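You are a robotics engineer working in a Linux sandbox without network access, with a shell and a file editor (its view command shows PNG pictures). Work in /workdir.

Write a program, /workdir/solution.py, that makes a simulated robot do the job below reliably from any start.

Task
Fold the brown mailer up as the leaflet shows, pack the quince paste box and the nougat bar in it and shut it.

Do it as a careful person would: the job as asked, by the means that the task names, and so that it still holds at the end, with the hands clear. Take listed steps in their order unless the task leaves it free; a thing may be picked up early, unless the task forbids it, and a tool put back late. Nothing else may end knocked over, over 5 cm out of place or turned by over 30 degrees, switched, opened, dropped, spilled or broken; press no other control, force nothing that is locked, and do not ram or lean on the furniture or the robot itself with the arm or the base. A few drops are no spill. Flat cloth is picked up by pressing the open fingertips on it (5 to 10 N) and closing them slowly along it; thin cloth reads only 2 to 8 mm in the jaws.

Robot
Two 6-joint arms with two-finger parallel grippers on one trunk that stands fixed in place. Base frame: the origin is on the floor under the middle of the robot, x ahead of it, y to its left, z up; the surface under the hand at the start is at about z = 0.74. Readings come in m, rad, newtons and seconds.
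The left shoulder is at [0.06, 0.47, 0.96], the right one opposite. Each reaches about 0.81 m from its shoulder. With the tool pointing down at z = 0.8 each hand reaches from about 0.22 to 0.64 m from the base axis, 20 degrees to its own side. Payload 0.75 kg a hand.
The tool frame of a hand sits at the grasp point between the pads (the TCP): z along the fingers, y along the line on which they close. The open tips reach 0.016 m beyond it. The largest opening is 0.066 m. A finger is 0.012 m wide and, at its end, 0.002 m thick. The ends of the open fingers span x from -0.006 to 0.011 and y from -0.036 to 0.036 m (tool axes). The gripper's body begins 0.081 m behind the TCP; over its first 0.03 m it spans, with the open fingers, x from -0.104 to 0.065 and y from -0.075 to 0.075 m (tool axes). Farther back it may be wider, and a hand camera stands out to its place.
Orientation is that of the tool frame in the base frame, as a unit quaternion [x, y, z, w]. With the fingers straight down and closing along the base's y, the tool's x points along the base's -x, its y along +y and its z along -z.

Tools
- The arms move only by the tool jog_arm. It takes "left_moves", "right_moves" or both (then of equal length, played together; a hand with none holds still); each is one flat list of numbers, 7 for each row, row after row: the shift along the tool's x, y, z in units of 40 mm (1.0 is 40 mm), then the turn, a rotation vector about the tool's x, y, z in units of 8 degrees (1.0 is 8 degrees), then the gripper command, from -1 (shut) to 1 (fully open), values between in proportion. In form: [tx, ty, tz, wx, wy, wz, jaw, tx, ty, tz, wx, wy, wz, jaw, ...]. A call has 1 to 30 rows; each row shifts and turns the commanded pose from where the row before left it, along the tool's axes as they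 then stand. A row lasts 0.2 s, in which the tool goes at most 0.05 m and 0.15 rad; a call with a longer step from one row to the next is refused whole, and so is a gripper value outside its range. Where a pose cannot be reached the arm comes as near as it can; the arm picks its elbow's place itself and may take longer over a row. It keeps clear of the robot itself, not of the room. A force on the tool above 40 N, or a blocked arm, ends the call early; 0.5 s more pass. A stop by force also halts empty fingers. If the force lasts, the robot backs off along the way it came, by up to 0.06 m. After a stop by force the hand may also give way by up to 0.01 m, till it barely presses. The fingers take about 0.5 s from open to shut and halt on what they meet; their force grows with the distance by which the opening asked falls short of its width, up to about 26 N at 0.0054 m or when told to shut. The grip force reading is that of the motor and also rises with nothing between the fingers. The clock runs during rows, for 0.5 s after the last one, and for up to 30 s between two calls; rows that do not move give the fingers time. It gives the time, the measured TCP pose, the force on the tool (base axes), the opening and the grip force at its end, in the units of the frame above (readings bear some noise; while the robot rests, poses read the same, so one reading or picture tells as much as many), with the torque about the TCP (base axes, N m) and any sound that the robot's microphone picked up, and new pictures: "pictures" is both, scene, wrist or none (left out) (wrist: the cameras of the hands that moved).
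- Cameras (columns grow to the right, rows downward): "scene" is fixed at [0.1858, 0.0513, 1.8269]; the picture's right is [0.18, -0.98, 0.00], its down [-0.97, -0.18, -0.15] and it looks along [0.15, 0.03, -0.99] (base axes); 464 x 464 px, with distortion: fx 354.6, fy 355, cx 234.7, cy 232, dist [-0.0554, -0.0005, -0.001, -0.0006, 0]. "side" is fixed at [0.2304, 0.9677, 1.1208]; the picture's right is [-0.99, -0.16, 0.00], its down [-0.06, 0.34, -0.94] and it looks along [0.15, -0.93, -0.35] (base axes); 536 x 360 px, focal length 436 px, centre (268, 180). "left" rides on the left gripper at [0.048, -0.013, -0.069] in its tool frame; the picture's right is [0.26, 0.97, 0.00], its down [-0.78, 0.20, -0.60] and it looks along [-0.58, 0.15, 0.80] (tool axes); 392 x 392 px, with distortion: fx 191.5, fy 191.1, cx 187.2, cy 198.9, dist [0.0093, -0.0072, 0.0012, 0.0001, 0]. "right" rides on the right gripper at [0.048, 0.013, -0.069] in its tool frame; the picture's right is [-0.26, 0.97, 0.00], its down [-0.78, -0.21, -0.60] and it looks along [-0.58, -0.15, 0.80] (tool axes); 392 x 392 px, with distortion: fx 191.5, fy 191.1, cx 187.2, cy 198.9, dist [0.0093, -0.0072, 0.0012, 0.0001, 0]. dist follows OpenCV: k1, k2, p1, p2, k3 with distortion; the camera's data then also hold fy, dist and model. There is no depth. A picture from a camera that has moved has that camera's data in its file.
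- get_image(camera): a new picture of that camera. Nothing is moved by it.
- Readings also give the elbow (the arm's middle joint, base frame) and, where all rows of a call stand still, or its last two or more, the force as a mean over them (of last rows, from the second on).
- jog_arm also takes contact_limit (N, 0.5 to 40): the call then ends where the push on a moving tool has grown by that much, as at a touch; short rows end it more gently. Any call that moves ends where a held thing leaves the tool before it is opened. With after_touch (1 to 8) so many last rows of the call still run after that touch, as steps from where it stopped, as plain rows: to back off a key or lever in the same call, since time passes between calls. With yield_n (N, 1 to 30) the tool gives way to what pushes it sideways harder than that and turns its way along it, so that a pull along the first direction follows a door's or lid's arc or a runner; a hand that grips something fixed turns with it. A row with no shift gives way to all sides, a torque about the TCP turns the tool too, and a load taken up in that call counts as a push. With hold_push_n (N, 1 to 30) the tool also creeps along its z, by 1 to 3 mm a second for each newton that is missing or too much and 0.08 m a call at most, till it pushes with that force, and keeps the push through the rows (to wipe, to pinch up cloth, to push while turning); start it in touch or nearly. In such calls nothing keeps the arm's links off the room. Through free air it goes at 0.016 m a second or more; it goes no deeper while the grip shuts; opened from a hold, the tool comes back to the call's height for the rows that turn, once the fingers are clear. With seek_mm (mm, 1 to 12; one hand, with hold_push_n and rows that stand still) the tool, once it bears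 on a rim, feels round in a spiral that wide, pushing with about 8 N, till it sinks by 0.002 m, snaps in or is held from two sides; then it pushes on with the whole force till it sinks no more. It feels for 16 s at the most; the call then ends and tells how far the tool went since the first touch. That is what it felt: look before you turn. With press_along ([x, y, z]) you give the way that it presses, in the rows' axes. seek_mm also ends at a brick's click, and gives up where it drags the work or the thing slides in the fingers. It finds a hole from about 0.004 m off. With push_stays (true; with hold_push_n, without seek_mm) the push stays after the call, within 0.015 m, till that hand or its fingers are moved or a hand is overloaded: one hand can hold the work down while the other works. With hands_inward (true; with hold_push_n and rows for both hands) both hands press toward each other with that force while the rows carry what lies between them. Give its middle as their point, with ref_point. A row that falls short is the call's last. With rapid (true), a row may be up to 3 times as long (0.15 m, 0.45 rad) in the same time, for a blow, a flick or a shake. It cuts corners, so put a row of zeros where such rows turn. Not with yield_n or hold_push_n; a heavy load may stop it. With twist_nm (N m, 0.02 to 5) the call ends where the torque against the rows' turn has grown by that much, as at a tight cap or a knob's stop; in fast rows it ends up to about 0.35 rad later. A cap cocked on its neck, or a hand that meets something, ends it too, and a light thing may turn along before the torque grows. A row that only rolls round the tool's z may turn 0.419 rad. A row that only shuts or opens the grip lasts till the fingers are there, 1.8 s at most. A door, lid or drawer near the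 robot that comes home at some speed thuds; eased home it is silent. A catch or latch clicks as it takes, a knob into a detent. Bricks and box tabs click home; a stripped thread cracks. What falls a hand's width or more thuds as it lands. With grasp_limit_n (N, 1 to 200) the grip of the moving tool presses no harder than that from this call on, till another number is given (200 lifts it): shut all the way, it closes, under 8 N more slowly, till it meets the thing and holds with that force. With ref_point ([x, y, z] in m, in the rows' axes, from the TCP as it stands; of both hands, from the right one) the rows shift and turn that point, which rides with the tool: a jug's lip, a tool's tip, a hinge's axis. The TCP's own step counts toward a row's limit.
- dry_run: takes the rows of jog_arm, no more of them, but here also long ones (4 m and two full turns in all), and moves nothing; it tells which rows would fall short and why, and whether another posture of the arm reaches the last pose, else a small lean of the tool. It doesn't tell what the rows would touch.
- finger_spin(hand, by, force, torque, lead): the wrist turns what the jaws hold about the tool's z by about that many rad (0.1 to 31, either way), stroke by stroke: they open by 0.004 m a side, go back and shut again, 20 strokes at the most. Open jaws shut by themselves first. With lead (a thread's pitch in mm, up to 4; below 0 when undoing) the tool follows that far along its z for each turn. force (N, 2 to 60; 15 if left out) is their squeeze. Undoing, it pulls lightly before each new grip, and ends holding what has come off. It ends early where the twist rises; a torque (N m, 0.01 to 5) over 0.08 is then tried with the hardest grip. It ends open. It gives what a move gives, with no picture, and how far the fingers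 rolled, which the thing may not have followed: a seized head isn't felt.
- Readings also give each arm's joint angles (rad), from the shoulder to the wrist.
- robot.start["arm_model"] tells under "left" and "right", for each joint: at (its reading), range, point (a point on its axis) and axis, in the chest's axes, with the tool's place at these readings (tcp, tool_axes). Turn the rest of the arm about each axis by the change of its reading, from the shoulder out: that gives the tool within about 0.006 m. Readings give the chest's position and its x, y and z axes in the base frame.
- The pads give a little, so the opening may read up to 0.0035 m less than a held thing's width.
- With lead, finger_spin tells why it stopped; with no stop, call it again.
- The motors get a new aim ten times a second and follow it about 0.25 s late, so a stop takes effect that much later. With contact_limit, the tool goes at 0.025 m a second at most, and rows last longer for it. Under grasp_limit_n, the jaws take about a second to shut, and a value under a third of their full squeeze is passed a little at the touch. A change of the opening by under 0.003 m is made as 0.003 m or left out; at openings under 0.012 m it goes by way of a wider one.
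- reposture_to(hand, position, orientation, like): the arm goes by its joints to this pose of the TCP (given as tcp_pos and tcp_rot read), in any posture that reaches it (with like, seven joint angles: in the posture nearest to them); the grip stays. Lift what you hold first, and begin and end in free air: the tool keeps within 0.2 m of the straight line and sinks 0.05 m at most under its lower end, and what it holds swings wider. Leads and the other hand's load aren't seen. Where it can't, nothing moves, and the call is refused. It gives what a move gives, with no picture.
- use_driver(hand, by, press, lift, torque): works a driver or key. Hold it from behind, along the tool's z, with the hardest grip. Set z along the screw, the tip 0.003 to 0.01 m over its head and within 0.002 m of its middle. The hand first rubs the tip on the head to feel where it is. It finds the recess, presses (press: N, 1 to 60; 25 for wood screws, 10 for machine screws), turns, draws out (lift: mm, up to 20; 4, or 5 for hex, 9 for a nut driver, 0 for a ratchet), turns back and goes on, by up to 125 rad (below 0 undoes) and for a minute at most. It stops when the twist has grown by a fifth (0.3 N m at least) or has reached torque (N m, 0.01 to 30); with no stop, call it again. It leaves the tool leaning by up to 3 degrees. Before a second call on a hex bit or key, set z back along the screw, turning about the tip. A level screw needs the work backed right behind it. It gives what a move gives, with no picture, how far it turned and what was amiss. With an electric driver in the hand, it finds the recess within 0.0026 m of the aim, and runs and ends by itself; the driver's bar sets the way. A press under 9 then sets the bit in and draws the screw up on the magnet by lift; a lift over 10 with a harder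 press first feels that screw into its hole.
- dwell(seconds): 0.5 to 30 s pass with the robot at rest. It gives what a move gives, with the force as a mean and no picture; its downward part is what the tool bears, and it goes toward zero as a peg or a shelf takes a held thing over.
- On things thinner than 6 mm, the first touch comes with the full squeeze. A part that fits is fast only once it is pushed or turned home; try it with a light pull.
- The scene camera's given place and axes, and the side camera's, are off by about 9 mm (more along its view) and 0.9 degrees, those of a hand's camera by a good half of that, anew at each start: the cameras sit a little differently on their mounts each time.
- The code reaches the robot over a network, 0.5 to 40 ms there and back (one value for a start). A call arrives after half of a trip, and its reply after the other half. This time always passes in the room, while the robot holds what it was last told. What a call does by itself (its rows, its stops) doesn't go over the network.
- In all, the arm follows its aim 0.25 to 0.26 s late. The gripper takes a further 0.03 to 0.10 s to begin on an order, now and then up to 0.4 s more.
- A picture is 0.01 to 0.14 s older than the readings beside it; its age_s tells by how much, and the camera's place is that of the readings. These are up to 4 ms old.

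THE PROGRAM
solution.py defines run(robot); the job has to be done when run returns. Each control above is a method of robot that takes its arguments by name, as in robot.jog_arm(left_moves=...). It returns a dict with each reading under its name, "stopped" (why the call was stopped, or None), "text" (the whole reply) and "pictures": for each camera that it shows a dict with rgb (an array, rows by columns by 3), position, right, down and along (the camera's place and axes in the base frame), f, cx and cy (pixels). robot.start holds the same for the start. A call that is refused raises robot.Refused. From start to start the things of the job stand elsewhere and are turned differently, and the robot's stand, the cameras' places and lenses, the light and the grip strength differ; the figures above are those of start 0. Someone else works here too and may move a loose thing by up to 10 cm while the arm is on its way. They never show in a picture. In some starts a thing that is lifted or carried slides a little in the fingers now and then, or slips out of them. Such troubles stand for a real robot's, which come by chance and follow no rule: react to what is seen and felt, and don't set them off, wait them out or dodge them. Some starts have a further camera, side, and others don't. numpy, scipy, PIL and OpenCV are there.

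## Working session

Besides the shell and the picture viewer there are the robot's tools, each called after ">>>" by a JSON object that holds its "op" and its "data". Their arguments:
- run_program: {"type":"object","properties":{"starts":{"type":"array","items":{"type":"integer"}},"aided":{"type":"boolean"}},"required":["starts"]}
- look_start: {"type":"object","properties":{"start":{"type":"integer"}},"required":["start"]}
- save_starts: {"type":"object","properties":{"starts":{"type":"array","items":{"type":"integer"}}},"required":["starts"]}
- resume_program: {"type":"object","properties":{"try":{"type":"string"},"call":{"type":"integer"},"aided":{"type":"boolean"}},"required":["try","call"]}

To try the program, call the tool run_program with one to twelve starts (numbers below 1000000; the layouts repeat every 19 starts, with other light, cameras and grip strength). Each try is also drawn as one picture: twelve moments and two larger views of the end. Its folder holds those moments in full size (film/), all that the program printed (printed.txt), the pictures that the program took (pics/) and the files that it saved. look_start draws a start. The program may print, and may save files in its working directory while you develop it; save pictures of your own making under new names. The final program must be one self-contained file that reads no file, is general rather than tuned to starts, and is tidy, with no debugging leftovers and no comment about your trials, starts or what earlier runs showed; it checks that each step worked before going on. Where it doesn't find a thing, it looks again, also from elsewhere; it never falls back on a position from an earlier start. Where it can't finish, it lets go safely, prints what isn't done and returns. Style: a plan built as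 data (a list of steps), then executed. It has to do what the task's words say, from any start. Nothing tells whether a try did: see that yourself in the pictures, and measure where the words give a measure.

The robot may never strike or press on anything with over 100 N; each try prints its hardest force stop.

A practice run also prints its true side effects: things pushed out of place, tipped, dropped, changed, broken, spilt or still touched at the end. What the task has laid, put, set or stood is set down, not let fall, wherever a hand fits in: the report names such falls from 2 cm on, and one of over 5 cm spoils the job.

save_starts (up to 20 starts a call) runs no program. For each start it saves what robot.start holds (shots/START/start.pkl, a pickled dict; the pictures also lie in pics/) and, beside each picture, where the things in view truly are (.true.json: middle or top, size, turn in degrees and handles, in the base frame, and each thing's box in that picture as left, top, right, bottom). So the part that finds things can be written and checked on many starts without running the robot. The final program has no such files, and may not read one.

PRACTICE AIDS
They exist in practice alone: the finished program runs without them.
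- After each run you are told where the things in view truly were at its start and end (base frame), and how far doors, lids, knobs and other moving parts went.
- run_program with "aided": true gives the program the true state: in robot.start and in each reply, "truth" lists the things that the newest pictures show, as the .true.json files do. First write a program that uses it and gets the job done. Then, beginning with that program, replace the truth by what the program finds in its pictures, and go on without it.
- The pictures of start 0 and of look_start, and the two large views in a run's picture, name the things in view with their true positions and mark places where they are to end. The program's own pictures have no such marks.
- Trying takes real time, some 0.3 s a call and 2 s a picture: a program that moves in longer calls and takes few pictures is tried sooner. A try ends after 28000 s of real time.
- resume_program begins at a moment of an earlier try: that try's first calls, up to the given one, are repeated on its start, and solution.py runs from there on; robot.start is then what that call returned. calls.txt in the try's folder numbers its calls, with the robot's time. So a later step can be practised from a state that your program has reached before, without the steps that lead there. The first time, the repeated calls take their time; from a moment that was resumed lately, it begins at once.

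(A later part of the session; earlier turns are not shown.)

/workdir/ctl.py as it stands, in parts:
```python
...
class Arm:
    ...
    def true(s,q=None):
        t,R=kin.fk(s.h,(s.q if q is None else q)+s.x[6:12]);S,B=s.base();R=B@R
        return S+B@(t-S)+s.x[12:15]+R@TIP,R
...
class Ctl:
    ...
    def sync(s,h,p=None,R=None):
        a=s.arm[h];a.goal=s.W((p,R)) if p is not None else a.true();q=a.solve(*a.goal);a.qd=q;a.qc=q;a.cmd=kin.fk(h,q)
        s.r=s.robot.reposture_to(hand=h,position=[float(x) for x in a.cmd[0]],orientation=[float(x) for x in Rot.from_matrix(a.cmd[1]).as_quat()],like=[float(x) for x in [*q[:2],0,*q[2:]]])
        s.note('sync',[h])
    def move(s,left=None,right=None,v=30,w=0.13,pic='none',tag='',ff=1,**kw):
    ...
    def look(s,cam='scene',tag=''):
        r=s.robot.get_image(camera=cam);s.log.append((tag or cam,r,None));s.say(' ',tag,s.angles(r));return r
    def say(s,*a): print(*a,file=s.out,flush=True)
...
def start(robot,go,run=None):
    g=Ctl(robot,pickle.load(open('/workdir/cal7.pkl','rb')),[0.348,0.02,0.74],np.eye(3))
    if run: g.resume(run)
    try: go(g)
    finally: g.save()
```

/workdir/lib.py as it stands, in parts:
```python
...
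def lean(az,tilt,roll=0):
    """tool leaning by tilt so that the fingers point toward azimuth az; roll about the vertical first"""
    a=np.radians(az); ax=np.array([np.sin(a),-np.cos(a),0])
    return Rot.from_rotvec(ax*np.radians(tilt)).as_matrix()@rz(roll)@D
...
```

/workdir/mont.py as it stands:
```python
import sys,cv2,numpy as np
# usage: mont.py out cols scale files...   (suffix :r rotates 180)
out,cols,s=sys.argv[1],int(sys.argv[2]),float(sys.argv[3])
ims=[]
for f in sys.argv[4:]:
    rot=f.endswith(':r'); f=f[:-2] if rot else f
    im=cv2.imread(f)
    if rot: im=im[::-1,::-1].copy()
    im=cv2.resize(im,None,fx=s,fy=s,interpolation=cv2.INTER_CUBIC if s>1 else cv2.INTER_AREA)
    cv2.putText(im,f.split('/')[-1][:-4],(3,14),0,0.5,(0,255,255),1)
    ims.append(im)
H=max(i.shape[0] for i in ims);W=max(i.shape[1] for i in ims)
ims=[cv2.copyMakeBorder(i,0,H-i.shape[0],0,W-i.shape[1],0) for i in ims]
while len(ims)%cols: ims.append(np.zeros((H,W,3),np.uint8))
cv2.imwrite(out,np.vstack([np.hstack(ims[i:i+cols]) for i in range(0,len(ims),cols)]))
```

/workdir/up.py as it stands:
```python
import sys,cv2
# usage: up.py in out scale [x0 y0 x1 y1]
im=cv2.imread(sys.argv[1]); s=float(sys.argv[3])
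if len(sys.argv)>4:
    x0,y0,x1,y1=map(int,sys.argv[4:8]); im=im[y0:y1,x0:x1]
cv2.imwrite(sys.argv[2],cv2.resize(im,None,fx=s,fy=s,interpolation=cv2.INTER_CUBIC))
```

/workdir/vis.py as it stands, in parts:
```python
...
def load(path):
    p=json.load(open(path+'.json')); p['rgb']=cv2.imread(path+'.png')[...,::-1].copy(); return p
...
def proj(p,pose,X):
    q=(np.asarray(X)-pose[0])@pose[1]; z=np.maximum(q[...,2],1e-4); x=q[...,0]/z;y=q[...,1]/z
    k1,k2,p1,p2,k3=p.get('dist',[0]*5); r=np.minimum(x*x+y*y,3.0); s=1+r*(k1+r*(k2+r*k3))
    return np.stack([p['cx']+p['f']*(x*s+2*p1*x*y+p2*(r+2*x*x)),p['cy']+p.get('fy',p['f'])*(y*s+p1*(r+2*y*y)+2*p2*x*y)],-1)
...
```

View /workdir/v/a.png

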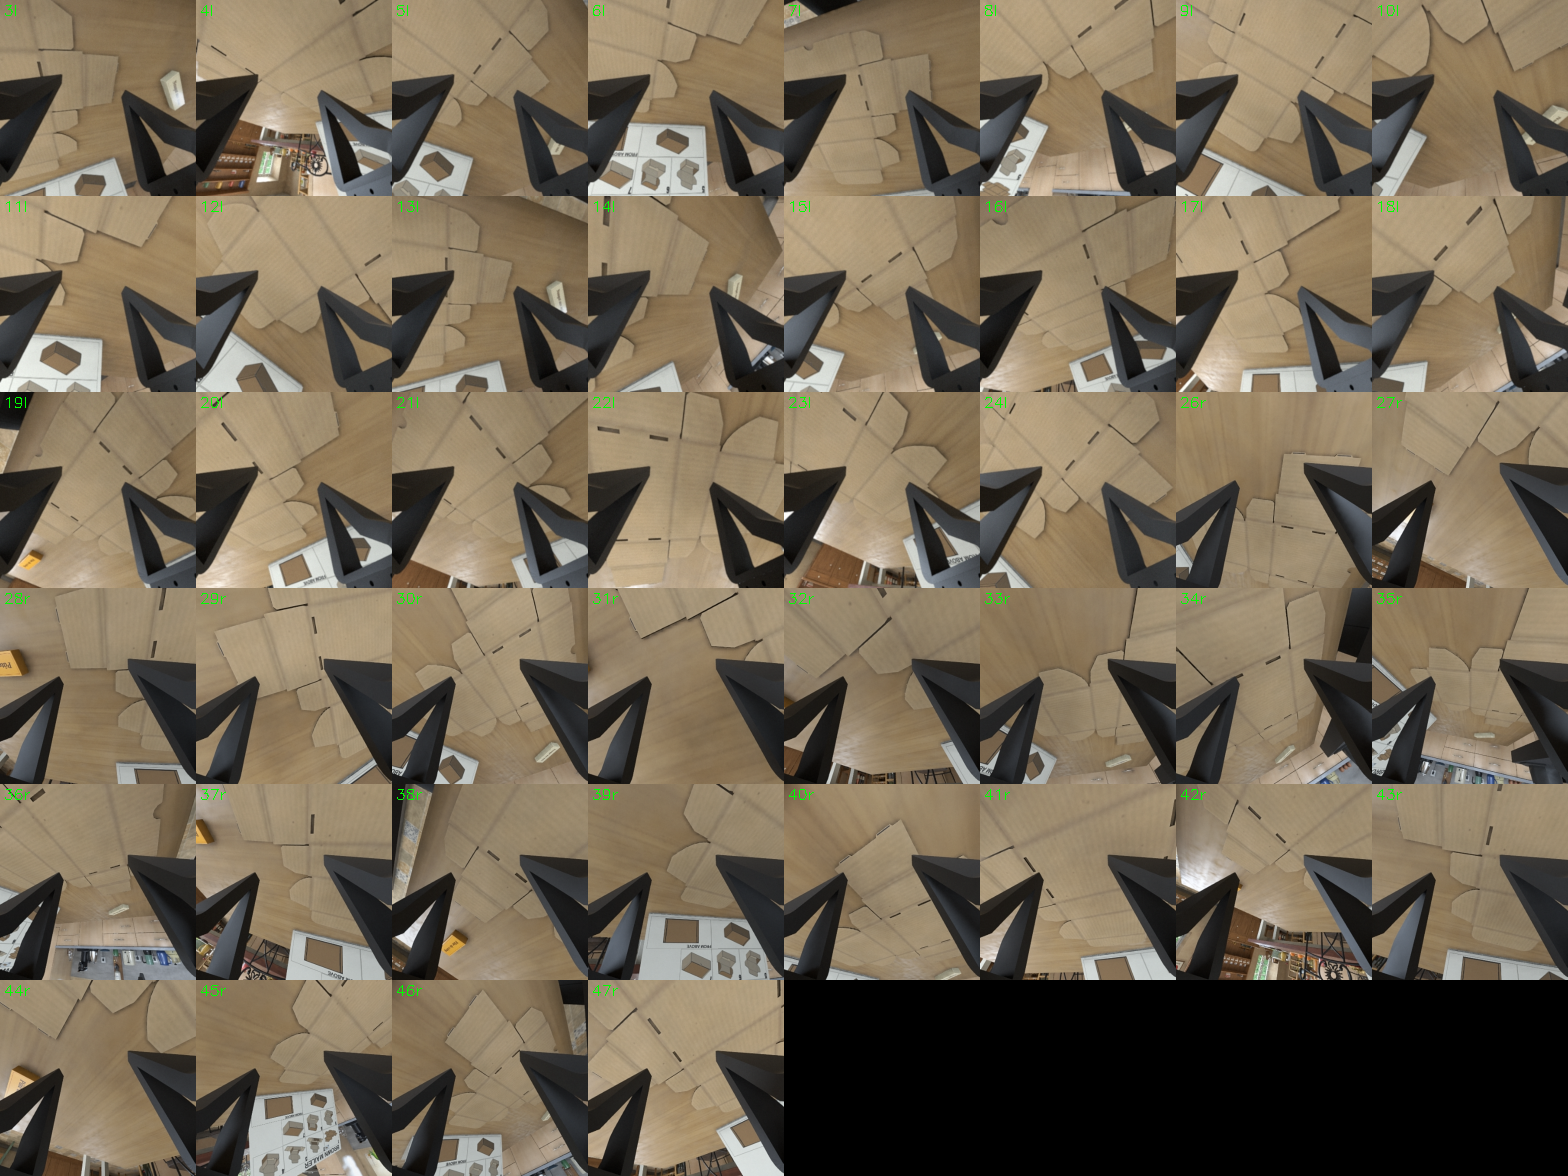

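```bash
cd /workdir; cat > solution.py <<'E'
import sys; sys.path.insert(0,'/workdir')
from ctl import *
def run(robot): start(robot,go)
def go(g):
    g.sync('right',[0,-330,250],D)
    g.sync('left',[0,330,250],D)
    g.look('scene');g.look('side')
    for p,roll,t in(([0,150,200],120,0),([0,150,100],120,0),([-20,100,40],120,0),([20,100,40],100,0),([0,0,40],90,0),([0,0,150],90,0),([0,200,150],90,0),([0,200,40],90,0)):
        R=lean(180,t,roll)
        try: g.move(left=[(p,R,1),(p,R,1)],pic='wrist',tag='deck')
        except ValueError as e: g.say(e)
    g.move(left=[([0,200,150],D,1),([0,200,150],D,-1),([0,200,150],D,-1),([0,200,150],D,-1)],pic='wrist',tag='shut')
E
python - <<'E'
import sys;sys.path.insert(0,'/workdir')
from ctl import *
for roll in range(-180,181,30):
    R=lean(180,0,roll);print(roll,np.round(kin.ik('left',[.348,.17,.9],R),2))
E
```

```text
-180 [ 0.81  0.3   1.72 -0.    1.12 -2.34]
-150 [ 0.81  0.3   1.72 -0.    1.12 -1.81]
-120 [ 0.81  0.3   1.72 -0.    1.12 -1.29]
-90 [ 0.81  0.3   1.72 -0.    1.12 -0.76]
-60 [ 0.81  0.3   1.72 -0.    1.12 -0.24]
-30 [ 0.81  0.3   1.72 -0.    1.12  0.28]
0 [ 0.81  0.3   1.72 -0.    1.12  0.81]
30 [ 0.81  0.3   1.72 -0.    1.12  1.33]
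60 [ 0.81  0.3   1.72 -0.    1.12  1.85]
90 [ 0.81  0.3   1.72 -0.    1.12  2.38]
120 [ 0.81  0.3   1.72 -0.    1.12  2.9 ]
150 [ 0.81  0.3   1.72 -0.    1.12 -2.86]
180 [ 0.81  0.3   1.72 -0.    1.12 -2.34]
```

```bash
cd /workdir; cat > solution.py <<'E'
import sys; sys.path.insert(0,'/workdir')
from ctl import *
def run(robot): start(robot,go)
def go(g):
    g.sync('right',[0,-330,250],D)
    g.sync('left',[0,330,250],D)
    g.look('scene');g.look('side')
    for p,roll,t in(([0,200,200],-90,0),([0,150,200],-170,0),([0,150,100],-170,0),([10,100,40],-170,0),([60,50,60],-150,0),([60,50,160],-150,0),([0,200,60],-120,0),([0,200,150],-90,0)):
        R=lean(180,t,roll)
        try: g.move(left=[(p,R,1),(p,R,1)],pic='wrist',tag='deck')
        except ValueError as e: g.say(e)
    g.move(left=[([0,200,150],D,1),([0,200,150],D,-1),([0,200,150],D,-1),([0,200,150],D,-1)],pic='wrist',tag='shut')
E
```

```text
(no output)
```

>>> {"op": "run_program", "data": {"starts": [7], "aided": true}}

```text
start 7: the program ran to its end; ended at 24 s after 13 calls; force stops 0; side effects: none; picture: runs/010_start7/film.png
truly, at the start (base frame, m): brown mailer middle [0.348, 0.02, 0.741], turned -90.0 degrees; quince paste box middle [0.379, -0.353, 0.749], turned -91.0 degrees; brown mailer inside top [0.352, 0.02, 0.743], turned -90.0 degrees; nougat bar middle [0.384, 0.422, 0.749], turned 41.0 degrees; brown mailer left inner wall middle [0.348, 0.214, 0.741], turned to 0.0 degrees (shut 90.0, open 0.0); brown mailer left wall top middle [0.348, 0.18, 0.741], turned to 0.0 degrees (shut 90.0, open 0.0); brown mailer left back ear middle [0.435, 0.135, 0.741], turned to 0.0 degrees (shut 90.0, open 0.0); brown mailer left outer wall middle [0.348, 0.145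, 0.741], turned to -0.0 degrees (shut 90.0, open 0.0); brown mailer left lid wing middle [0.523, 0.125, 0.741], turned to 0.0 degrees (shut 90.0, open 0.0); brown mailer left front ear middle [0.261, 0.135, 0.741], turned to -0.0 degrees (shut 90.0, open 0.0); brown mailer back wall middle [0.436, 0.02, 0.741], turned to -0.0 degrees (shut 90.0, open 0.0); brown mailer right front ear middle [0.261, -0.095, 0.741], turned to -0.0 degrees (shut 90.0, open 0.0); brown mailer right outer wall middle [0.348, -0.105, 0.741], turned to -0.0 degrees (shut 90.0, open 0.0); brown mailer lid middle [0.522, 0.02, 0.741], turned to -0.0 degrees (shut 90.0, open 0.0); brown mailer right wall top middle [0.348, -0.14, 0.741], turned to 0.0 degrees (shut 90.0, open 0.0); brown mailer front wall middle [0.26, 0.02, 0.741], turned to 0.0 degrees (shut 90.0, open 0.0)
truly, at the end (base frame, m): brown mailer middle [0.348, 0.02, 0.741], turned -90.0 degrees; quince paste box middle [0.379, -0.353, 0.749], turned -91.0 degrees; brown mailer inside top [0.352, 0.02, 0.743], turned -90.0 degrees; nougat bar middle [0.384, 0.422, 0.749], turned 41.0 degrees; brown mailer left inner wall middle [0.348, 0.214, 0.741], turned to 0.0 degrees (shut 90.0, open 0.0); brown mailer left wall top middle [0.348, 0.18, 0.741], turned to 0.0 degrees (shut 90.0, open 0.0); brown mailer left outer wall middle [0.348, 0.145, 0.741], turned to -0.0 degrees (shut 90.0, open 0.0); brown mailer left back ear middle [0.435, 0.135, 0.741], turned to 0.0 degrees (shut 90.0, open 0.0); brown mailer left front ear middle [0.261, 0.135, 0.741], turned to -0.0 degrees (shut 90.0, open 0.0); brown mailer left lid wing middle [0.523, 0.125, 0.741], turned to 0.0 degrees (shut 90.0, open 0.0); brown mailer back wall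 middle [0.436, 0.02, 0.741], turned to -0.0 degrees (shut 90.0, open 0.0); brown mailer front wall middle [0.26, 0.02, 0.741], turned to 0.0 degrees (shut 90.0, open 0.0); brown mailer right inner wall middle [0.348, -0.174, 0.741], turned to 0.0 degrees (shut 90.0, open 0.0); brown mailer right wall top middle [0.348, -0.14, 0.741], turned to 0.0 degrees (shut 90.0, open 0.0); brown mailer lid middle [0.522, 0.02, 0.741], turned to -0.0 degrees (shut 90.0, open 0.0); brown mailer right outer wall middle [0.348, -0.105, 0.741], turned to -0.0 degrees (shut 90.0, open 0.0)
truly, parts that move: brown mailer left inner wall turns from 90 (shut) to 0 (open) degrees: 0 at the start, 0 to 0 on the way, 0 at the end; brown mailer left wall top turns from 90 (shut) to 0 (open) degrees: 0 at the start, 0 to 0 on the way, 0 at the end; brown mailer left back ear turns from 90 (shut) to 0 (open) degrees: 0 at the start, 0 to 0 on the way, 0 at the end; brown mailer left outer wall turns from 90 (shut) to 0 (open) degrees: -0 at the start, -0 to -0 on the way, -0 at the end; brown mailer left lid wing turns from 90 (shut) to 0 (open) degrees: 0 at the start, 0 to 0 on the way, 0 at the end; brown mailer left front ear turns from 90 (shut) to 0 (open) degrees: -0 at the start, -0 to -0 on the way, -0 at the end; brown mailer back wall turns from 90 (shut) to 0 (open) degrees: -0 at the start, -0 to -0 on the way, -0 at the end; brown mailer right front ear turns from 90 (shut) to 0 (open) degrees: -0 at the start, -0 to -0 on the way, -0 at the end
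```

```bash
cd /workdir; cat runs/010_start7/out.txt; ls runs/010_start7/pics/*.png; python mont.py v/a.png 4 1 $(ls runs/010_start7/pics/*_left.png | tail -n 9) $(ls runs/010_start7/pics/*_scene.png | tail -n 1) $(ls runs/010_start7/pics/*_side.png | tail -n 1)
```

```text
2 sync R[0, -328, 241] e[0.3, 2.0, -9.4] F[4, 3, 2] | M0 
3 sync L[1, 329, 242] e[1.2, -1.0, -8.3] F[6, -2, 1] | M0 
   M0 
   M0 
6 deck L[0, 199, 201] e[0.4, -1.0, 1.1] F[-4, 4, -1] | M0 
9 deck L[0, 150, 200] e[-0.3, 0.4, 0.3] F[-5, 5, -2] | M0 
11 deck L[0, 150, 100] e[0.2, -0.3, -0.0] F[1, 0, 2] | M0 
12 deck L[11, 99, 41] e[0.7, -1.1, 0.5] F[-4, 5, 2] | M0 
14 deck L[60, 50, 59] e[0.1, -0.3, -1.0] F[-6, 6, 0] | M0 
15 deck L[60, 50, 157] e[-0.4, 0.3, -2.8] F[-1, 1, -4] | M0 
17 deck L[1, 199, 62] e[1.1, -0.6, 2.3] F[5, -3, -2] | M0 
19 deck L[1, 201, 153] e[1.1, 0.6, 3.5] F[-1, 0, -4] | M0 
24 shut L[-1, 201, 149] e[-0.7, 1.2, -0.9] F[4, -3, 0] | M0 
runs/010_start7/pics/000_left.png
runs/010_start7/pics/000_right.png
runs/010_start7/pics/000_scene.png
runs/010_start7/pics/000_side.png
runs/010_start7/pics/003_scene.png
runs/010_start7/pics/004_side.png
runs/010_start7/pics/005_left.png
runs/010_start7/pics/006_left.png
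runs/010_start7/pics/008_left.png
runs/010_start7/pics/009_left.png
runs/010_start7/pics/010_left.png
runs/010_start7/pics/011_left.png
runs/010_start7/pics/013_left.png
runs/010_start7/pics/014_left.png
runs/010_start7/pics/015_left.png
```

View /workdir/v/a.png

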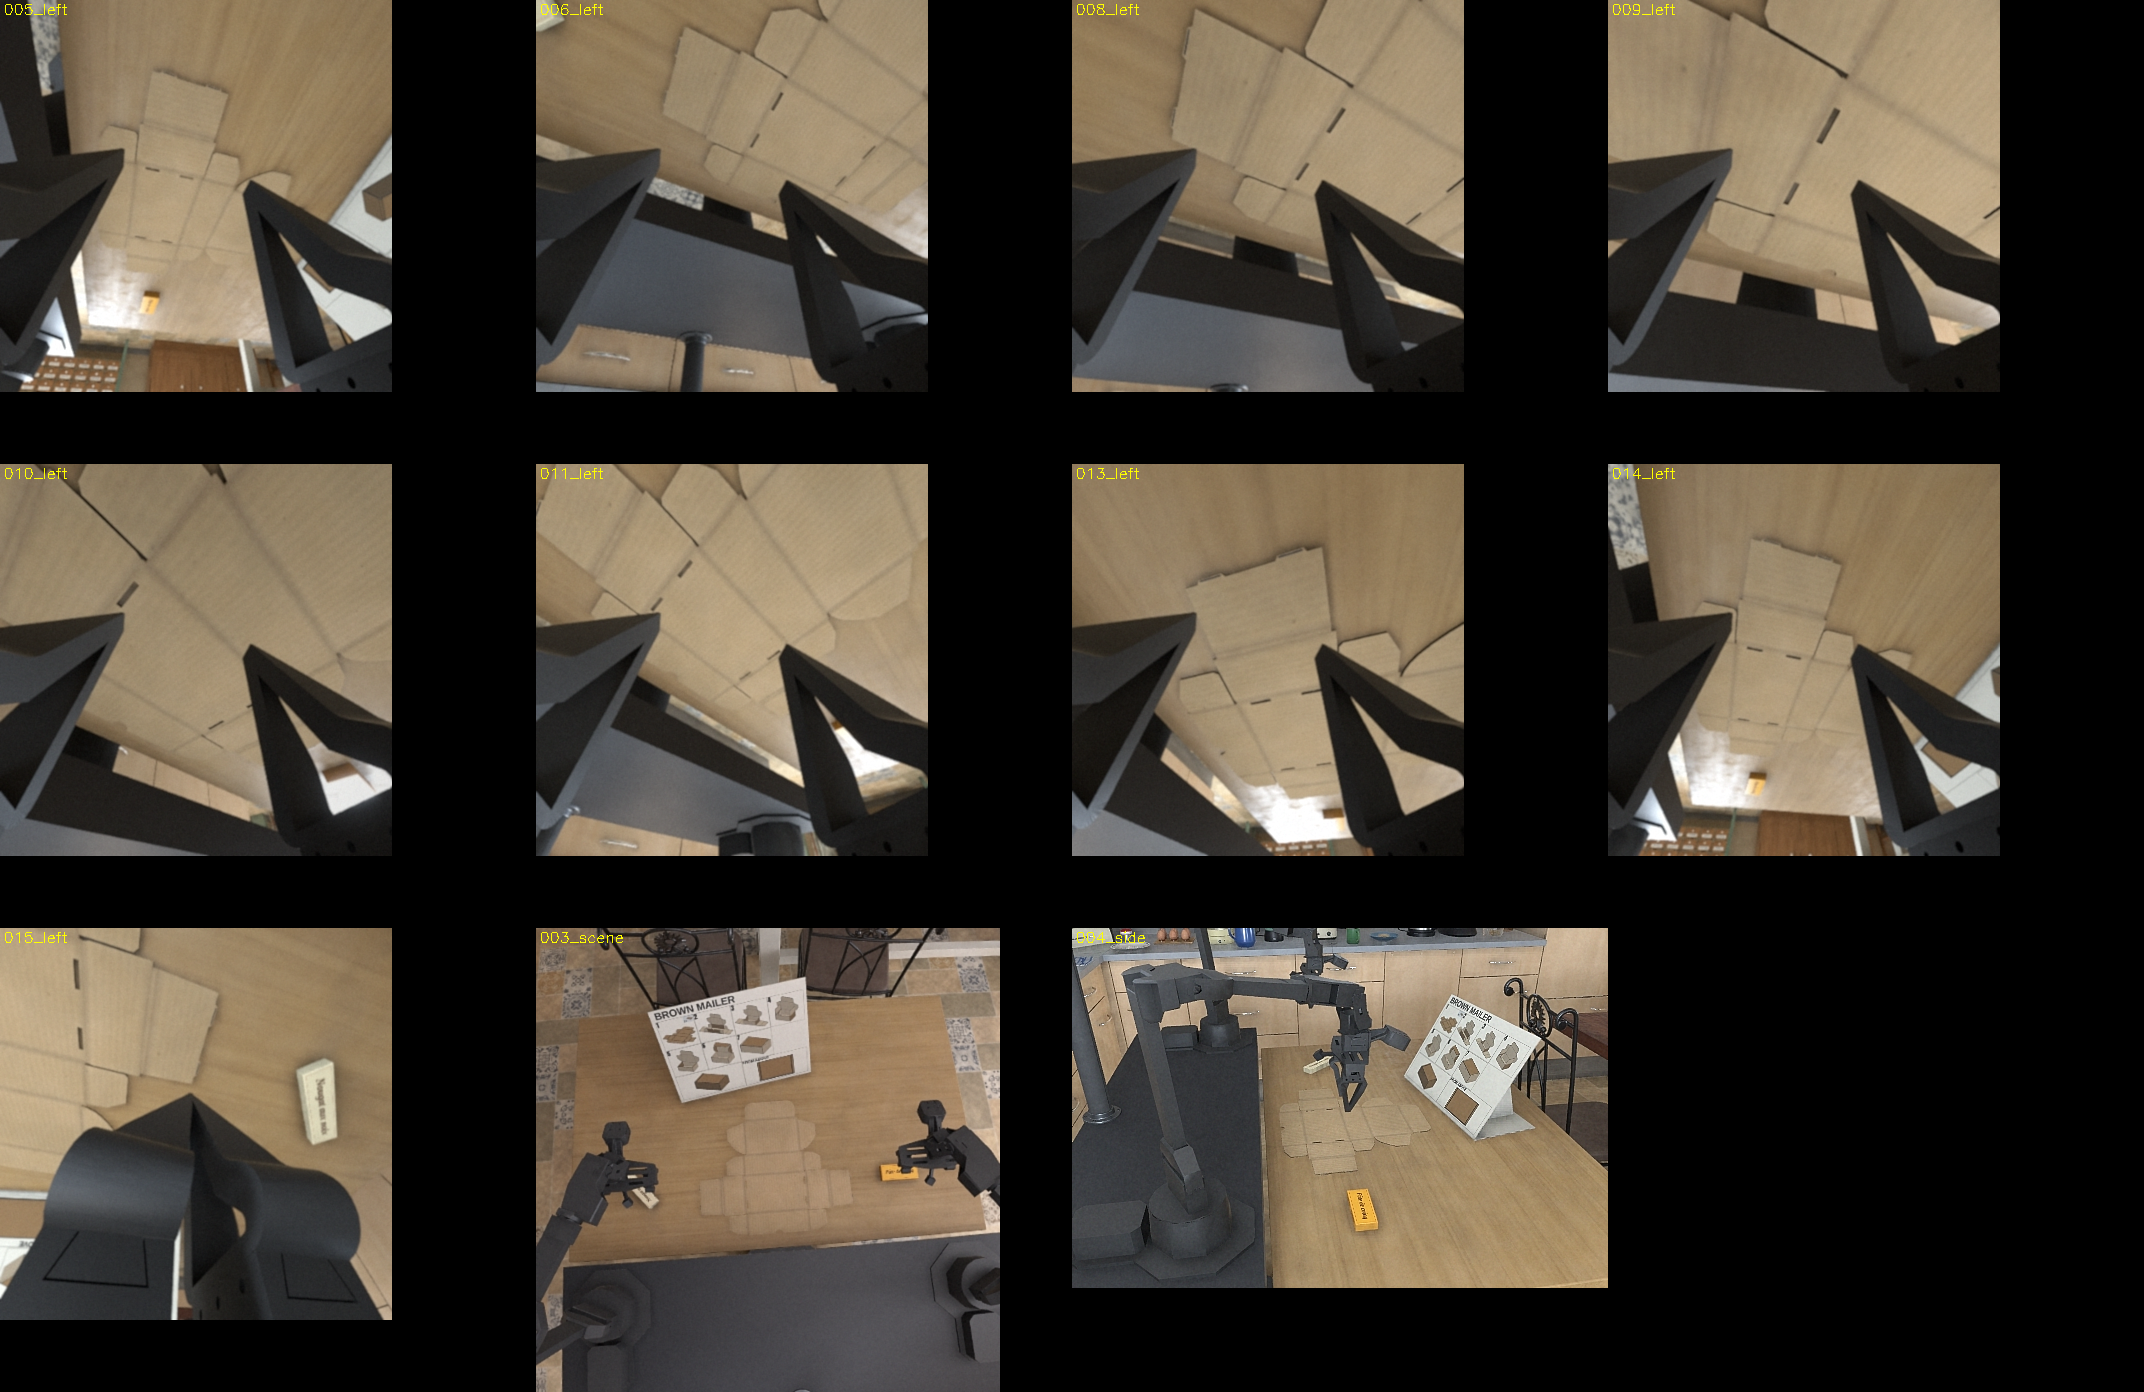

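```bash
cd /workdir; cat > deck.py <<'E'
from vis import *
import kin,ctl,flat
L=pickle.load(open('runs/010_start7/log.pkl','rb'))
c=np.array([.348,.02,.74]);M=np.eye(3);S=np.load('S.npy')
ims=[]
for tag,r,cm in L:
    if tag!='deck': continue
    p=r['pictures']['left'];f=flat.fit(p,c,M,S)
    pose=f['pose'];print(f['good'],f['vis'],pose[0])
    # sample brightness along constant-elevation planes
    th=np.radians(np.arange(-75,20,0.2));prof=[]
    for t in th:
        X=pose[0]+np.array([[-np.cos(t),y,np.sin(t)] for y in np.arange(-1,1,0.02)])*.2
        uv=proj(p,pose,X);k=(uv>2).all(1)&(uv<389).all(1)&(((X-pose[0])@pose[1])[:,2]>0.05)
        row=np.zeros((100,3),np.uint8);row[k]=p['rgb'][uv[k,1].round().astype(int),uv[k,0].round().astype(int)];prof.append(row)
    im=cv2.resize(np.array(prof)[::-1,:,::-1],(200,950));im=(255*(im/255.)**.6).astype(np.uint8)
    for t in range(-70,20,10): cv2.putText(im,str(t),(0,int((20-t)*10)),0,.4,(0,255,0));cv2.line(im,(0,(20-t)*10),(30,(20-t)*10),(0,255,0))
    ims.append(im)
cv2.imwrite('v/a.png',np.hstack(ims[1:6]))
E
python deck.py
```

```text
228 405 [0.334 0.267 1.028]
206 295 [0.391 0.19  1.028]
180 218 [0.391 0.19  0.93 ]
108 138 [0.401 0.141 0.871]
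120 164 [0.441 0.105 0.889]
244 298 [0.441 0.106 0.986]
171 246 [0.36  0.267 0.892]
215 336 [0.335 0.268 0.981]
```

View /workdir/v/a.png

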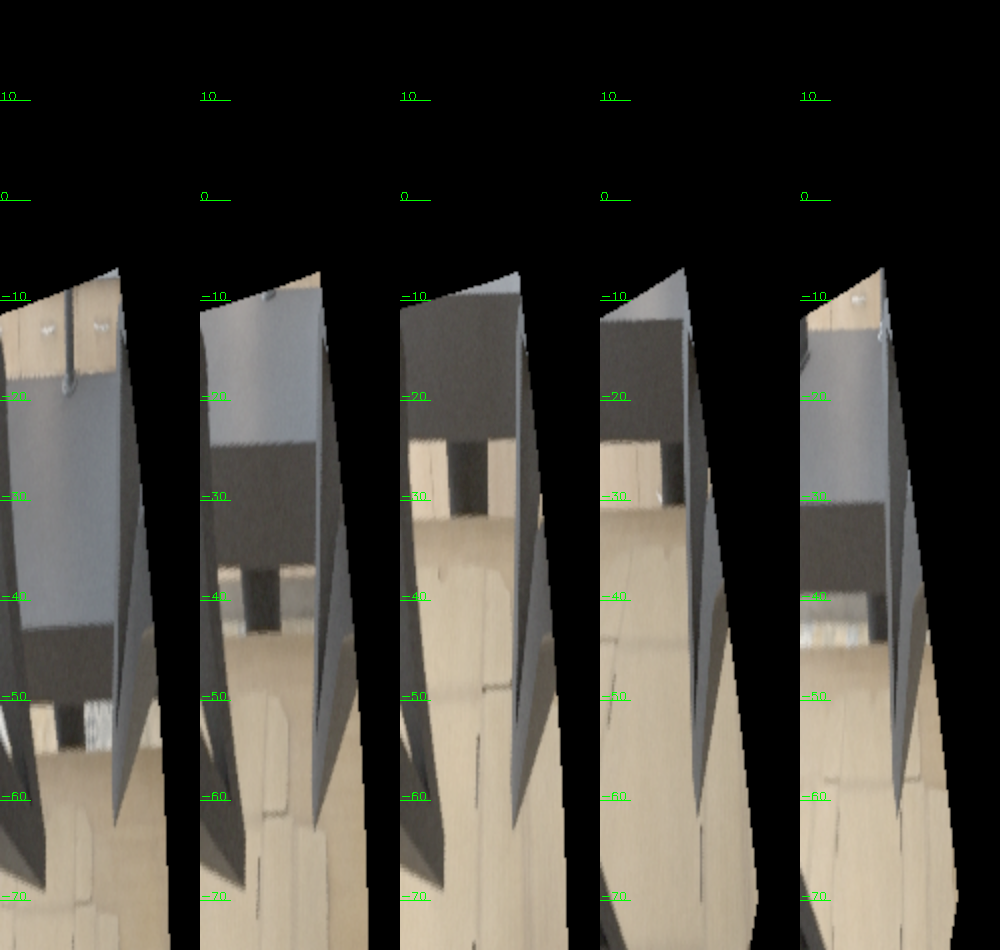

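```bash
cd /workdir
cat runs/008_start7/solution.py; cat runs/008_start7/out.txt; cat runs/009_start7/out.txt; python - <<'E'
import json,numpy as np
for s in range(19):
    T={}
    import glob
    for f in glob.glob(f'/workdir/shots/{s}/pics/*.true.json'):
        for t in json.load(open(f))['things']: T[t['name']]=t
    m=T['brown mailer'];print(s,m['centre'][:2],m['yaw']+90,*[(np.round(np.array(T[n]['centre'][:2])-m['centre'][:2],3).tolist(),T[n]['yaw']) for n in('quince paste box','nougat bar') if n in T])
E
```

```text
import sys; sys.path.insert(0,'/workdir')
from ctl import *
def run(robot):
    g=Ctl(robot,pickle.load(open('/workdir/cal7.pkl','rb')),[0.348,0.02,0.74],np.eye(3))
    try: go(g)
    finally: g.save()
def fin(p,R,side,jaw=1,F=(0,0,0)): return (np.array(p,float)-R[:,1]*side*16.5*(jaw+1),R,jaw,F)
def go(g):
    H=lean(90,20,0)
    g.sync('right',[0,-150,150],H);g.sync('left',[85,200,120],D)
    g.move(right=[([0,-40,40],H,-1),([0,-40,15],H)]);g.move(right=[([0,-40,0],H),([0,-40,0],H,-1,[0,0,-12])],v=5,tag='hold')
    for x,y0,r,t,N in((85,90,50,35,6),(-85,90,50,8,6),(185,82,52,20,6),(0,93,129,20,6)):
        A=lean(-90,t,0);f=lambda p,F=(0,0,0):fin(p,A,1,1,F);e=y0+r
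        def arc(a,r): return [x,y0+r*np.cos(np.radians(a)),r*np.sin(np.radians(a))]
        g.move(left=[f([x,e+12,70]),f([x,e+12,15])])
        for rep in range(2):
            g.move(left=[f([x,e+8,5]),f([x,e+8,-1],(0,0,-2))],v=5,tag='down')
            g.move(left=[f([x,e-1,-1],(0,0,-2)),f([x,e-1-4*rep,-1],(0,-N,-1))],v=4,tag='in')
            g.move(left=[f(arc(np.degrees(z/r),r-1-4*rep),(0,-N,1)) for z in(4,8)],v=5,tag='lift')
            if rep==0: g.move(left=[f([x,e+8,8])],v=5,tag='off')
        g.move(left=[f(arc(a,r-10),(0,-1,0)) for a in(20,30)],v=5,tag='lift')
        g.move(left=[f([x,e+20,20]),f([x,e+20,90])],v=15,tag='off')
2 sync R[-3, -152, 133] e[-2.9, -2.1, -17.3] F[4, 4, -1] | M0 
3 sync L[84, 200, 120] e[-0.7, -0.1, -0.5] F[2, -1, 2] | M0 
5  R[-4, -43, 12] e[-3.7, -3.2, -3.1] F[-4, -4, 2] | M0 
6 hold R[-2, -41, 0] e[-1.7, -0.9, -0.2] F[-4, -7, 16] | M[0, 1, 0] y0 t0 
8  L[84, 125, 35] e[-1.2, -0.3, 0.9] F[2, -1, 2] | M[0, 1, 0] y0 t0 
10 down L[86, 120, 18] e[0.7, -1.3, 0.2] F[-3, 3, 2] | M[0, 1, 0] y0 t0 
11 in L[87, 113, 18] e[2.4, 0.5, -0.3] F[-4, 8, 4] | M[0, 1, 0] y0 t0 
12 lift L[83, 105, 30] e[-2.4, -6.2, 3.2] F[-1, 0, -4] | M[0, 1, 0] y0 t0 LBE=1
13 off L[84, 120, 27] e[-1.5, -0.6, -0.3] F[6, -4, -4] | M[0, 1, 0] y0 t0 LBE=1
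14 down L[83, 122, 18] e[-1.9, 1.1, 0.1] F[-6, 4, 8] | M[0, 1, 0] y0 t0 LBE=1
16 in L[87, 112, 18] e[2.1, 3.9, -0.4] F[-7, 12, 7] | M[1, 1, 0] y0 t0 LBE=1
16 lift L[88, 111, 26] e[2.8, 3.6, -0.5] F[0, 9, -3] | M[1, 1, 0] y0 t0 LBE=10
18 lift L[83, 96, 38] e[-1.8, -1.4, -0.5] F[-1, 1, -3] | M[2, 0, 0] y-1 t0 
20 off L[86, 134, 109] e[0.9, 0.7, -0.2] F[0, 1, -4] | M[2, 0, 0] y-1 t0 
22  L[-86, 119, 21] e[-1.0, -0.1, 1.4] F[1, -1, 2] | M[2, 0, 0] y-1 t0 
24 down L[-84, 114, 4] e[1.2, -1.6, 0.5] F[-1, 1, 3] | M[2, 0, 0] y-1 t0 
25 in L[-85, 109, 2] e[0.1, 2.5, -1.5] F[-2, 12, 2] | M[2, 0, 0] y-1 t0 
26 lift L[-85, 107, 12] e[-0.4, 1.7, -0.9] F[-3, 12, -3] | M[2, 0, 0] y-1 t0 LFE=10
27 off L[-84, 113, 16] e[0.7, -1.9, 3.1] F[3, -6, -3] | M[2, 0, 0] y-1 t0 
28 down L[-86, 118, 3] e[-1.3, 2.6, -1.0] F[0, 1, 3] | M[2, 0, 0] y-1 t0 
29 in L[-85, 108, 2] e[-0.0, 5.6, -1.4] F[-5, 18, 5] | M[2, 0, 0] y-1 t0 
30 lift L[-86, 106, 9] e[-0.8, 3.8, -2.7] F[-3, 12, -3] | M[2, -1, 0] y0 t0 LFE=8
32 lift L[-86, 102, 21] e[-0.9, 9.7, -3.4] F[-3, 14, 0] | M[3, -1, 0] y0 t0 LFE=22
34 off L[-84, 127, 98] e[1.2, -0.8, 3.3] F[0, 0, -3] | M[3, -1, 0] y0 t0 LFE=5
37  L[181, 117, 22] e[-3.8, 2.3, -4.2] F[-4, 2, 1] | M[3, -1, 0] y0 t0 
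38 down L[185, 111, 9] e[0.2, 0.4, -0.9] F[-6, 4, 6] | M[3, -1, 0] y0 t0 
40 in L[184, 101, 9] e[-1.3, -0.8, -1.1] F[-4, 6, 2] | M[3, -1, 0] y0 t0 
41 lift L[184, 100, 15] e[-0.8, -1.2, -4.0] F[4, 1, -4] | M[3, -1, 0] y0 t0 LLW=5
42 off L[183, 111, 15] e[-1.5, 0.3, -4.5] F[9, -5, -3] | M[3, -1, 0] y0 t0 LLW=1
43 down L[183, 113, 9] e[-1.8, 1.5, -1.0] F[-8, 4, 9] | M[3, -1, 0] y0 t0 LLW=1
44 in L[185, 99, 9] e[0.1, 0.7, -1.3] F[-8, 10, 5] | M[4, -1, 0] y-1 t0 
45 lift L[185, 98, 15] e[0.0, 0.8, -3.6] F[0, 5, -4] | M[4, -1, 0] y-1 t0 LLW=6
47 lift L[183, 87, 27] e[-2.3, 0.1, -5.6] F[-1, 2, -3] | M[4, -1, 0] y-1 t0 
49 off L[184, 124, 96] e[-0.9, 1.1, -5.1] F[0, 2, -3] | M[4, -1, 0] y-1 t0 
51  L[0, 203, 27] e[0.2, -0.3, 1.2] F[1, -1, 2] | M[4, -1, 0] y-1 t0 LFE=5
53 down L[3, 198, 11] e[2.7, -1.3, 0.5] F[-2, 3, 2] | M[4, -1, 0] y-1 t0 LFE=5
54 in L[2, 189, 10] e[1.6, -0.9, -0.2] F[-5, 9, 3] | M[4, -1, 0] y-1 t0 LFE=5
55 lift L[2, 188, 21] e[2.3, -1.4, 2.0] F[-1, 6, -4] | M[4, -1, 0] y-2 t0 LFE=5 LIW=3 LOW=2 LWT=3
56 off L[0, 197, 22] e[0.3, -1.6, 2.8] F[5, -3, -4] | M[4, -1, 0] y-2 t0 LFE=5 LIW=1 LWT=1
57 down L[0, 200, 10] e[0.0, 1.0, -0.6] F[0, 2, 6] | M[4, -1, 0] y-2 t0 LFE=5 LIW=1 LWT=1
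58 in L[2, 188, 10] e[1.6, 2.4, -0.7] F[-8, 13, 4] | M[4, -1, 0] y-2 t0 LFE=5 LIW=1 LWT=1
60 lift L[2, 188, 19] e[1.6, 1.9, 0.3] F[-3, 10, -4] | M[5, -1, 0] y-2 t0 LFE=5 LIW=5 LWT=5
63 lift L[1, 164, 73] e[0.8, -0.6, 2.0] F[-2, 2, -4] | M[5, -1, 0] y-2 t0 LFE=5 LIW=8 LOW=25 LWT=8
65 off L[1, 211, 104] e[1.4, -0.2, 2.2] F[-1, 0, -3] | M[5, -1, 0] y-2 t0 LFE=5 LOW=6
65 resumed after off L[1, 211, 104] e[1.4, -0.4, 2.3] F[-2, -1, -4] R[2, -41, 0] e[1.5, -1.4, -0.1] F[0, -5, 18] | M[5, -1, 0] y-2 t0 LFE=5 LOW=6
69 under L[9, 212, 1] e[4.0, 7.3, -1.8] F[-5, 11, 4] | M[5, -1, 0] y-2 t0 LFE=5 LIW=-18 LOW=22 LWT=-15
72 40 L[7, 155, 53] e[2.3, 1.1, 1.7] F[-2, 4, -2] | M[5, -1, 0] y-2 t0 LFE=5 LIW=-77 LOW=86 LWT=-14
74 back L[7, 149, 7] e[2.1, 1.8, -0.2] F[-4, 4, 2] | M[5, -1, 0] y-2 t0 LFE=5 LIW=-109 LOW=76 LWT=-11
77 push60 L[8, 118, 46] e[2.6, -0.2, 2.8] F[-2, 2, 0] | M[5, -1, 0] y-2 t0 LFE=5 LIW=-70 LOW=98 LWT=-2
79 back L[8, 140, 18] e[2.7, -0.3, 1.2] F[-3, 3, 4] | M[5, -1, 0] y-2 t0 LFE=5 LIW=-79 LOW=89 LWT=-4
82 dwell | M[5, -1, 0] y-2 t0 LFE=5 LIW=-79 LOW=89 LWT=-4
86 push90 L[9, 95, 52] e[4.2, 1.7, 1.5] F[-1, 3, 3] | M[5, -1, 0] y-2 t0 LFE=5 LIW=-62 LOW=106 LWT=-2
87 back L[8, 126, 41] e[3.5, 1.1, 2.4] F[2, 0, 2] | M[5, -1, 0] y-2 t0 LFE=5 LIW=-61 LOW=90 LWT=-2
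91 dwell | M[4, 0, 0] y-2 t0 LFE=5 LIW=-61 LOW=90 LWT=-2
93 push90 L[9, 94, 51] e[3.9, 1.2, 1.4] F[-2, 4, 4] | M[4, 0, 0] y-2 t0 LFE=5 LIW=-62 LOW=106 LWT=-2
103 held | M[4, 0, 0] y-2 t0 LFE=5 LIW=-62 LOW=107 LWT=-2
105 back L[9, 125, 41] e[3.6, -0.4, 2.3] F[2, 0, 3] | M[4, 0, 0] y-1 t0 LFE=5 LIW=-61 LOW=91 LWT=-2
108 dwell | M[4, 0, 0] y-1 t0 LFE=5 LIW=-61 LOW=90 LWT=-2
112 push110 L[9, 76, 49] e[3.7, -0.4, 1.7] F[-4, 4, 2] | M[4, 0, 0] y-1 t0 LFE=5 LIW=-67 LOW=118 LWT=-2
113 back L[6, 109, 49] e[0.9, -0.8, 1.9] F[4, -3, -4] | M[4, 0, 0] y-1 t0 LFE=5 LIW=-40 LOW=87
116 dwell | M[4, 0, 0] y-1 t0 LFE=5 LIW=-40 LOW=87
147 dwell | M[4, 0, 0] y-1 t0 LFE=5 LIW=-39 LOW=87
   M[4, 0, 0] y-1 t0 LFE=5 LIW=-39 LOW=87
0 [0.297, 0.061] 1.0 ([0.051, -0.379], 33.0) ([0.008, 0.418], 19.0)
1 [0.346, 0.109] 1.0 ([0.062, -0.37], 19.0) ([0.08, 0.455], -78.0)
2 [0.348, -0.03] 0.0 ([0.046, -0.401], -124.0) ([0.055, 0.331], 1.0)
3 [0.292, 0.019] 1.0 ([0.017, -0.405], 25.0) ([0.05, 0.396], 145.0)
4 [0.348, 0.12] 0.0 ([0.074, -0.41], -168.0) ([0.03, 0.372], -165.0)
5 [0.341, -0.081] -3.0 ([0.036, -0.366], -84.0) ([0.052, 0.411], -85.0)
6 [0.348, -0.03] 0.0 ([0.057, -0.374], -90.0) ([0.019, 0.378], -102.0)
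7 [0.348, 0.02] 0.0 ([0.031, -0.373], -91.0) ([0.036, 0.402], 41.0)
8 [0.298, -0.03] 0.0 ([0.073, -0.392], -34.0) ([0.011, 0.387], -95.0)
9 [0.298, 0.02] 0.0 ([0.025, -0.37], 161.0) ([0.027, 0.365], 11.0)
10 [0.296, 0.059] -2.0 ([0.057, -0.358], -26.0) ([0.04, 0.39], 114.0)
11 [0.29, 0.11] 1.0 ([0.063, -0.375], -102.0) ([0.033, 0.422], -120.0)
12 [0.348, -0.03] 0.0 ([0.058, -0.355], 8.0) ([0.054, 0.371], 150.0)
13 [0.294, -0.036] -4.0 ([0.041, -0.395], -78.0) ([0.019, 0.402], 90.0)
14 [0.298, -0.08] 0.0 ([0.01, -0.379], 47.0) ([0.057, 0.398], 179.0)
15 [0.298, -0.08] 0.0 ([0.058, -0.401], -169.0) ([0.029, 0.365], -2.0)
16 [0.348, 0.02] 0.0 ([0.01, -0.401], 108.0) ([0.044, 0.376], -118.0)
17 [0.344, 0.117] -1.0 ([0.032, -0.376], -107.0) ([0.07, 0.411], -100.0)
18 [0.298, 0.12] 0.0 ([0.038, -0.404], 95.0) ([0.063, 0.34], 2.0)
```

```bash
cd /workdir; python - <<'E'
import numpy as np
np.set_printoptions(precision=1,suppress=True,linewidth=160)
print(np.load('S.npy').reshape(-1,4))
E
python up.py runs/010_start7/pics/004_side.png v/b.png 5 220 70 360 200; python up.py runs/010_start7/pics/003_scene.png v/c.png 5 350 160 464 290; python mont.py v/a.png 2 1 v/b.png v/c.png
```

```text
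[[-117.7   10.  -117.9   90. ]
 [-119.2   90.  -117.    90. ]
 [-115.8   89.9 -114.3  115. ]
 [-114.3  115.2 -100.7  139.8]
 [-101.   140.1  -63.   140.1]
 [ -62.9  140.1  -59.4  136.1]
 [ -59.2  136.   -59.    91. ]
 [ -59.    91.   -56.5   91. ]
 [ -57.4   91.   -57.6  156. ]
 [ -56.5  156.   -53.   156. ]
 [ -53.6  156.   -50.7  223.5]
 [ -51.   221.4  -40.   221.4]
 [ -19.   221.5   19.   221.7]
 [  40.   221.8   51.   221.8]
 [  50.   223.5   53.3  156. ]
 [  53.   156.    56.5  156. ]
 [  57.4  156.    57.    91. ]
 [  56.5   91.    59.    91. ]
 [  59.1   91.    59.2  136. ]
 [  59.   136.4   62.5  140.4]
 [  63.   140.6  101.   140.7]
 [ 100.9  140.   114.8  115.4]
 [ 114.6  115.1  116.4   89.9]
 [ 117.    90.   119.8   90. ]
 [ 123.3   92.1  128.6  102.8]
 [ 128.5  102.5  137.5  112.6]
 [ 137.2  112.7  152.2  124.7]
 [ 152.2  124.7  166.9  134.1]
 [ 167.   134.4  203.   134.5]
 [ 202.5  133.8  220.8   81.9]
 [ 221.    81.2  229.    81.2]
 [ 227.5   82.   227.5   76. ]
 [ 229.    76.3  268.    76.1]
 [ 267.7   75.1  276.7   72.1]
 [ 275.7   71.5  281.2   66.5]
 [ 282.5   68.   285.    60. ]
 [ 283.7   60.   284.1   -0. ]
 [ -41.    83.1  -18.    83.1]
 [ -18.    83.   -18.    87. ]
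 [ -18.    87.3  -41.    87.3]
 [ -41.    87.   -41.    83. ]
 [  18.    83.2   41.    83.2]
 [  41.    83.    41.    87. ]
 [  41.    87.4   18.    87.3]
 [  18.    87.    18.    83. ]]
```

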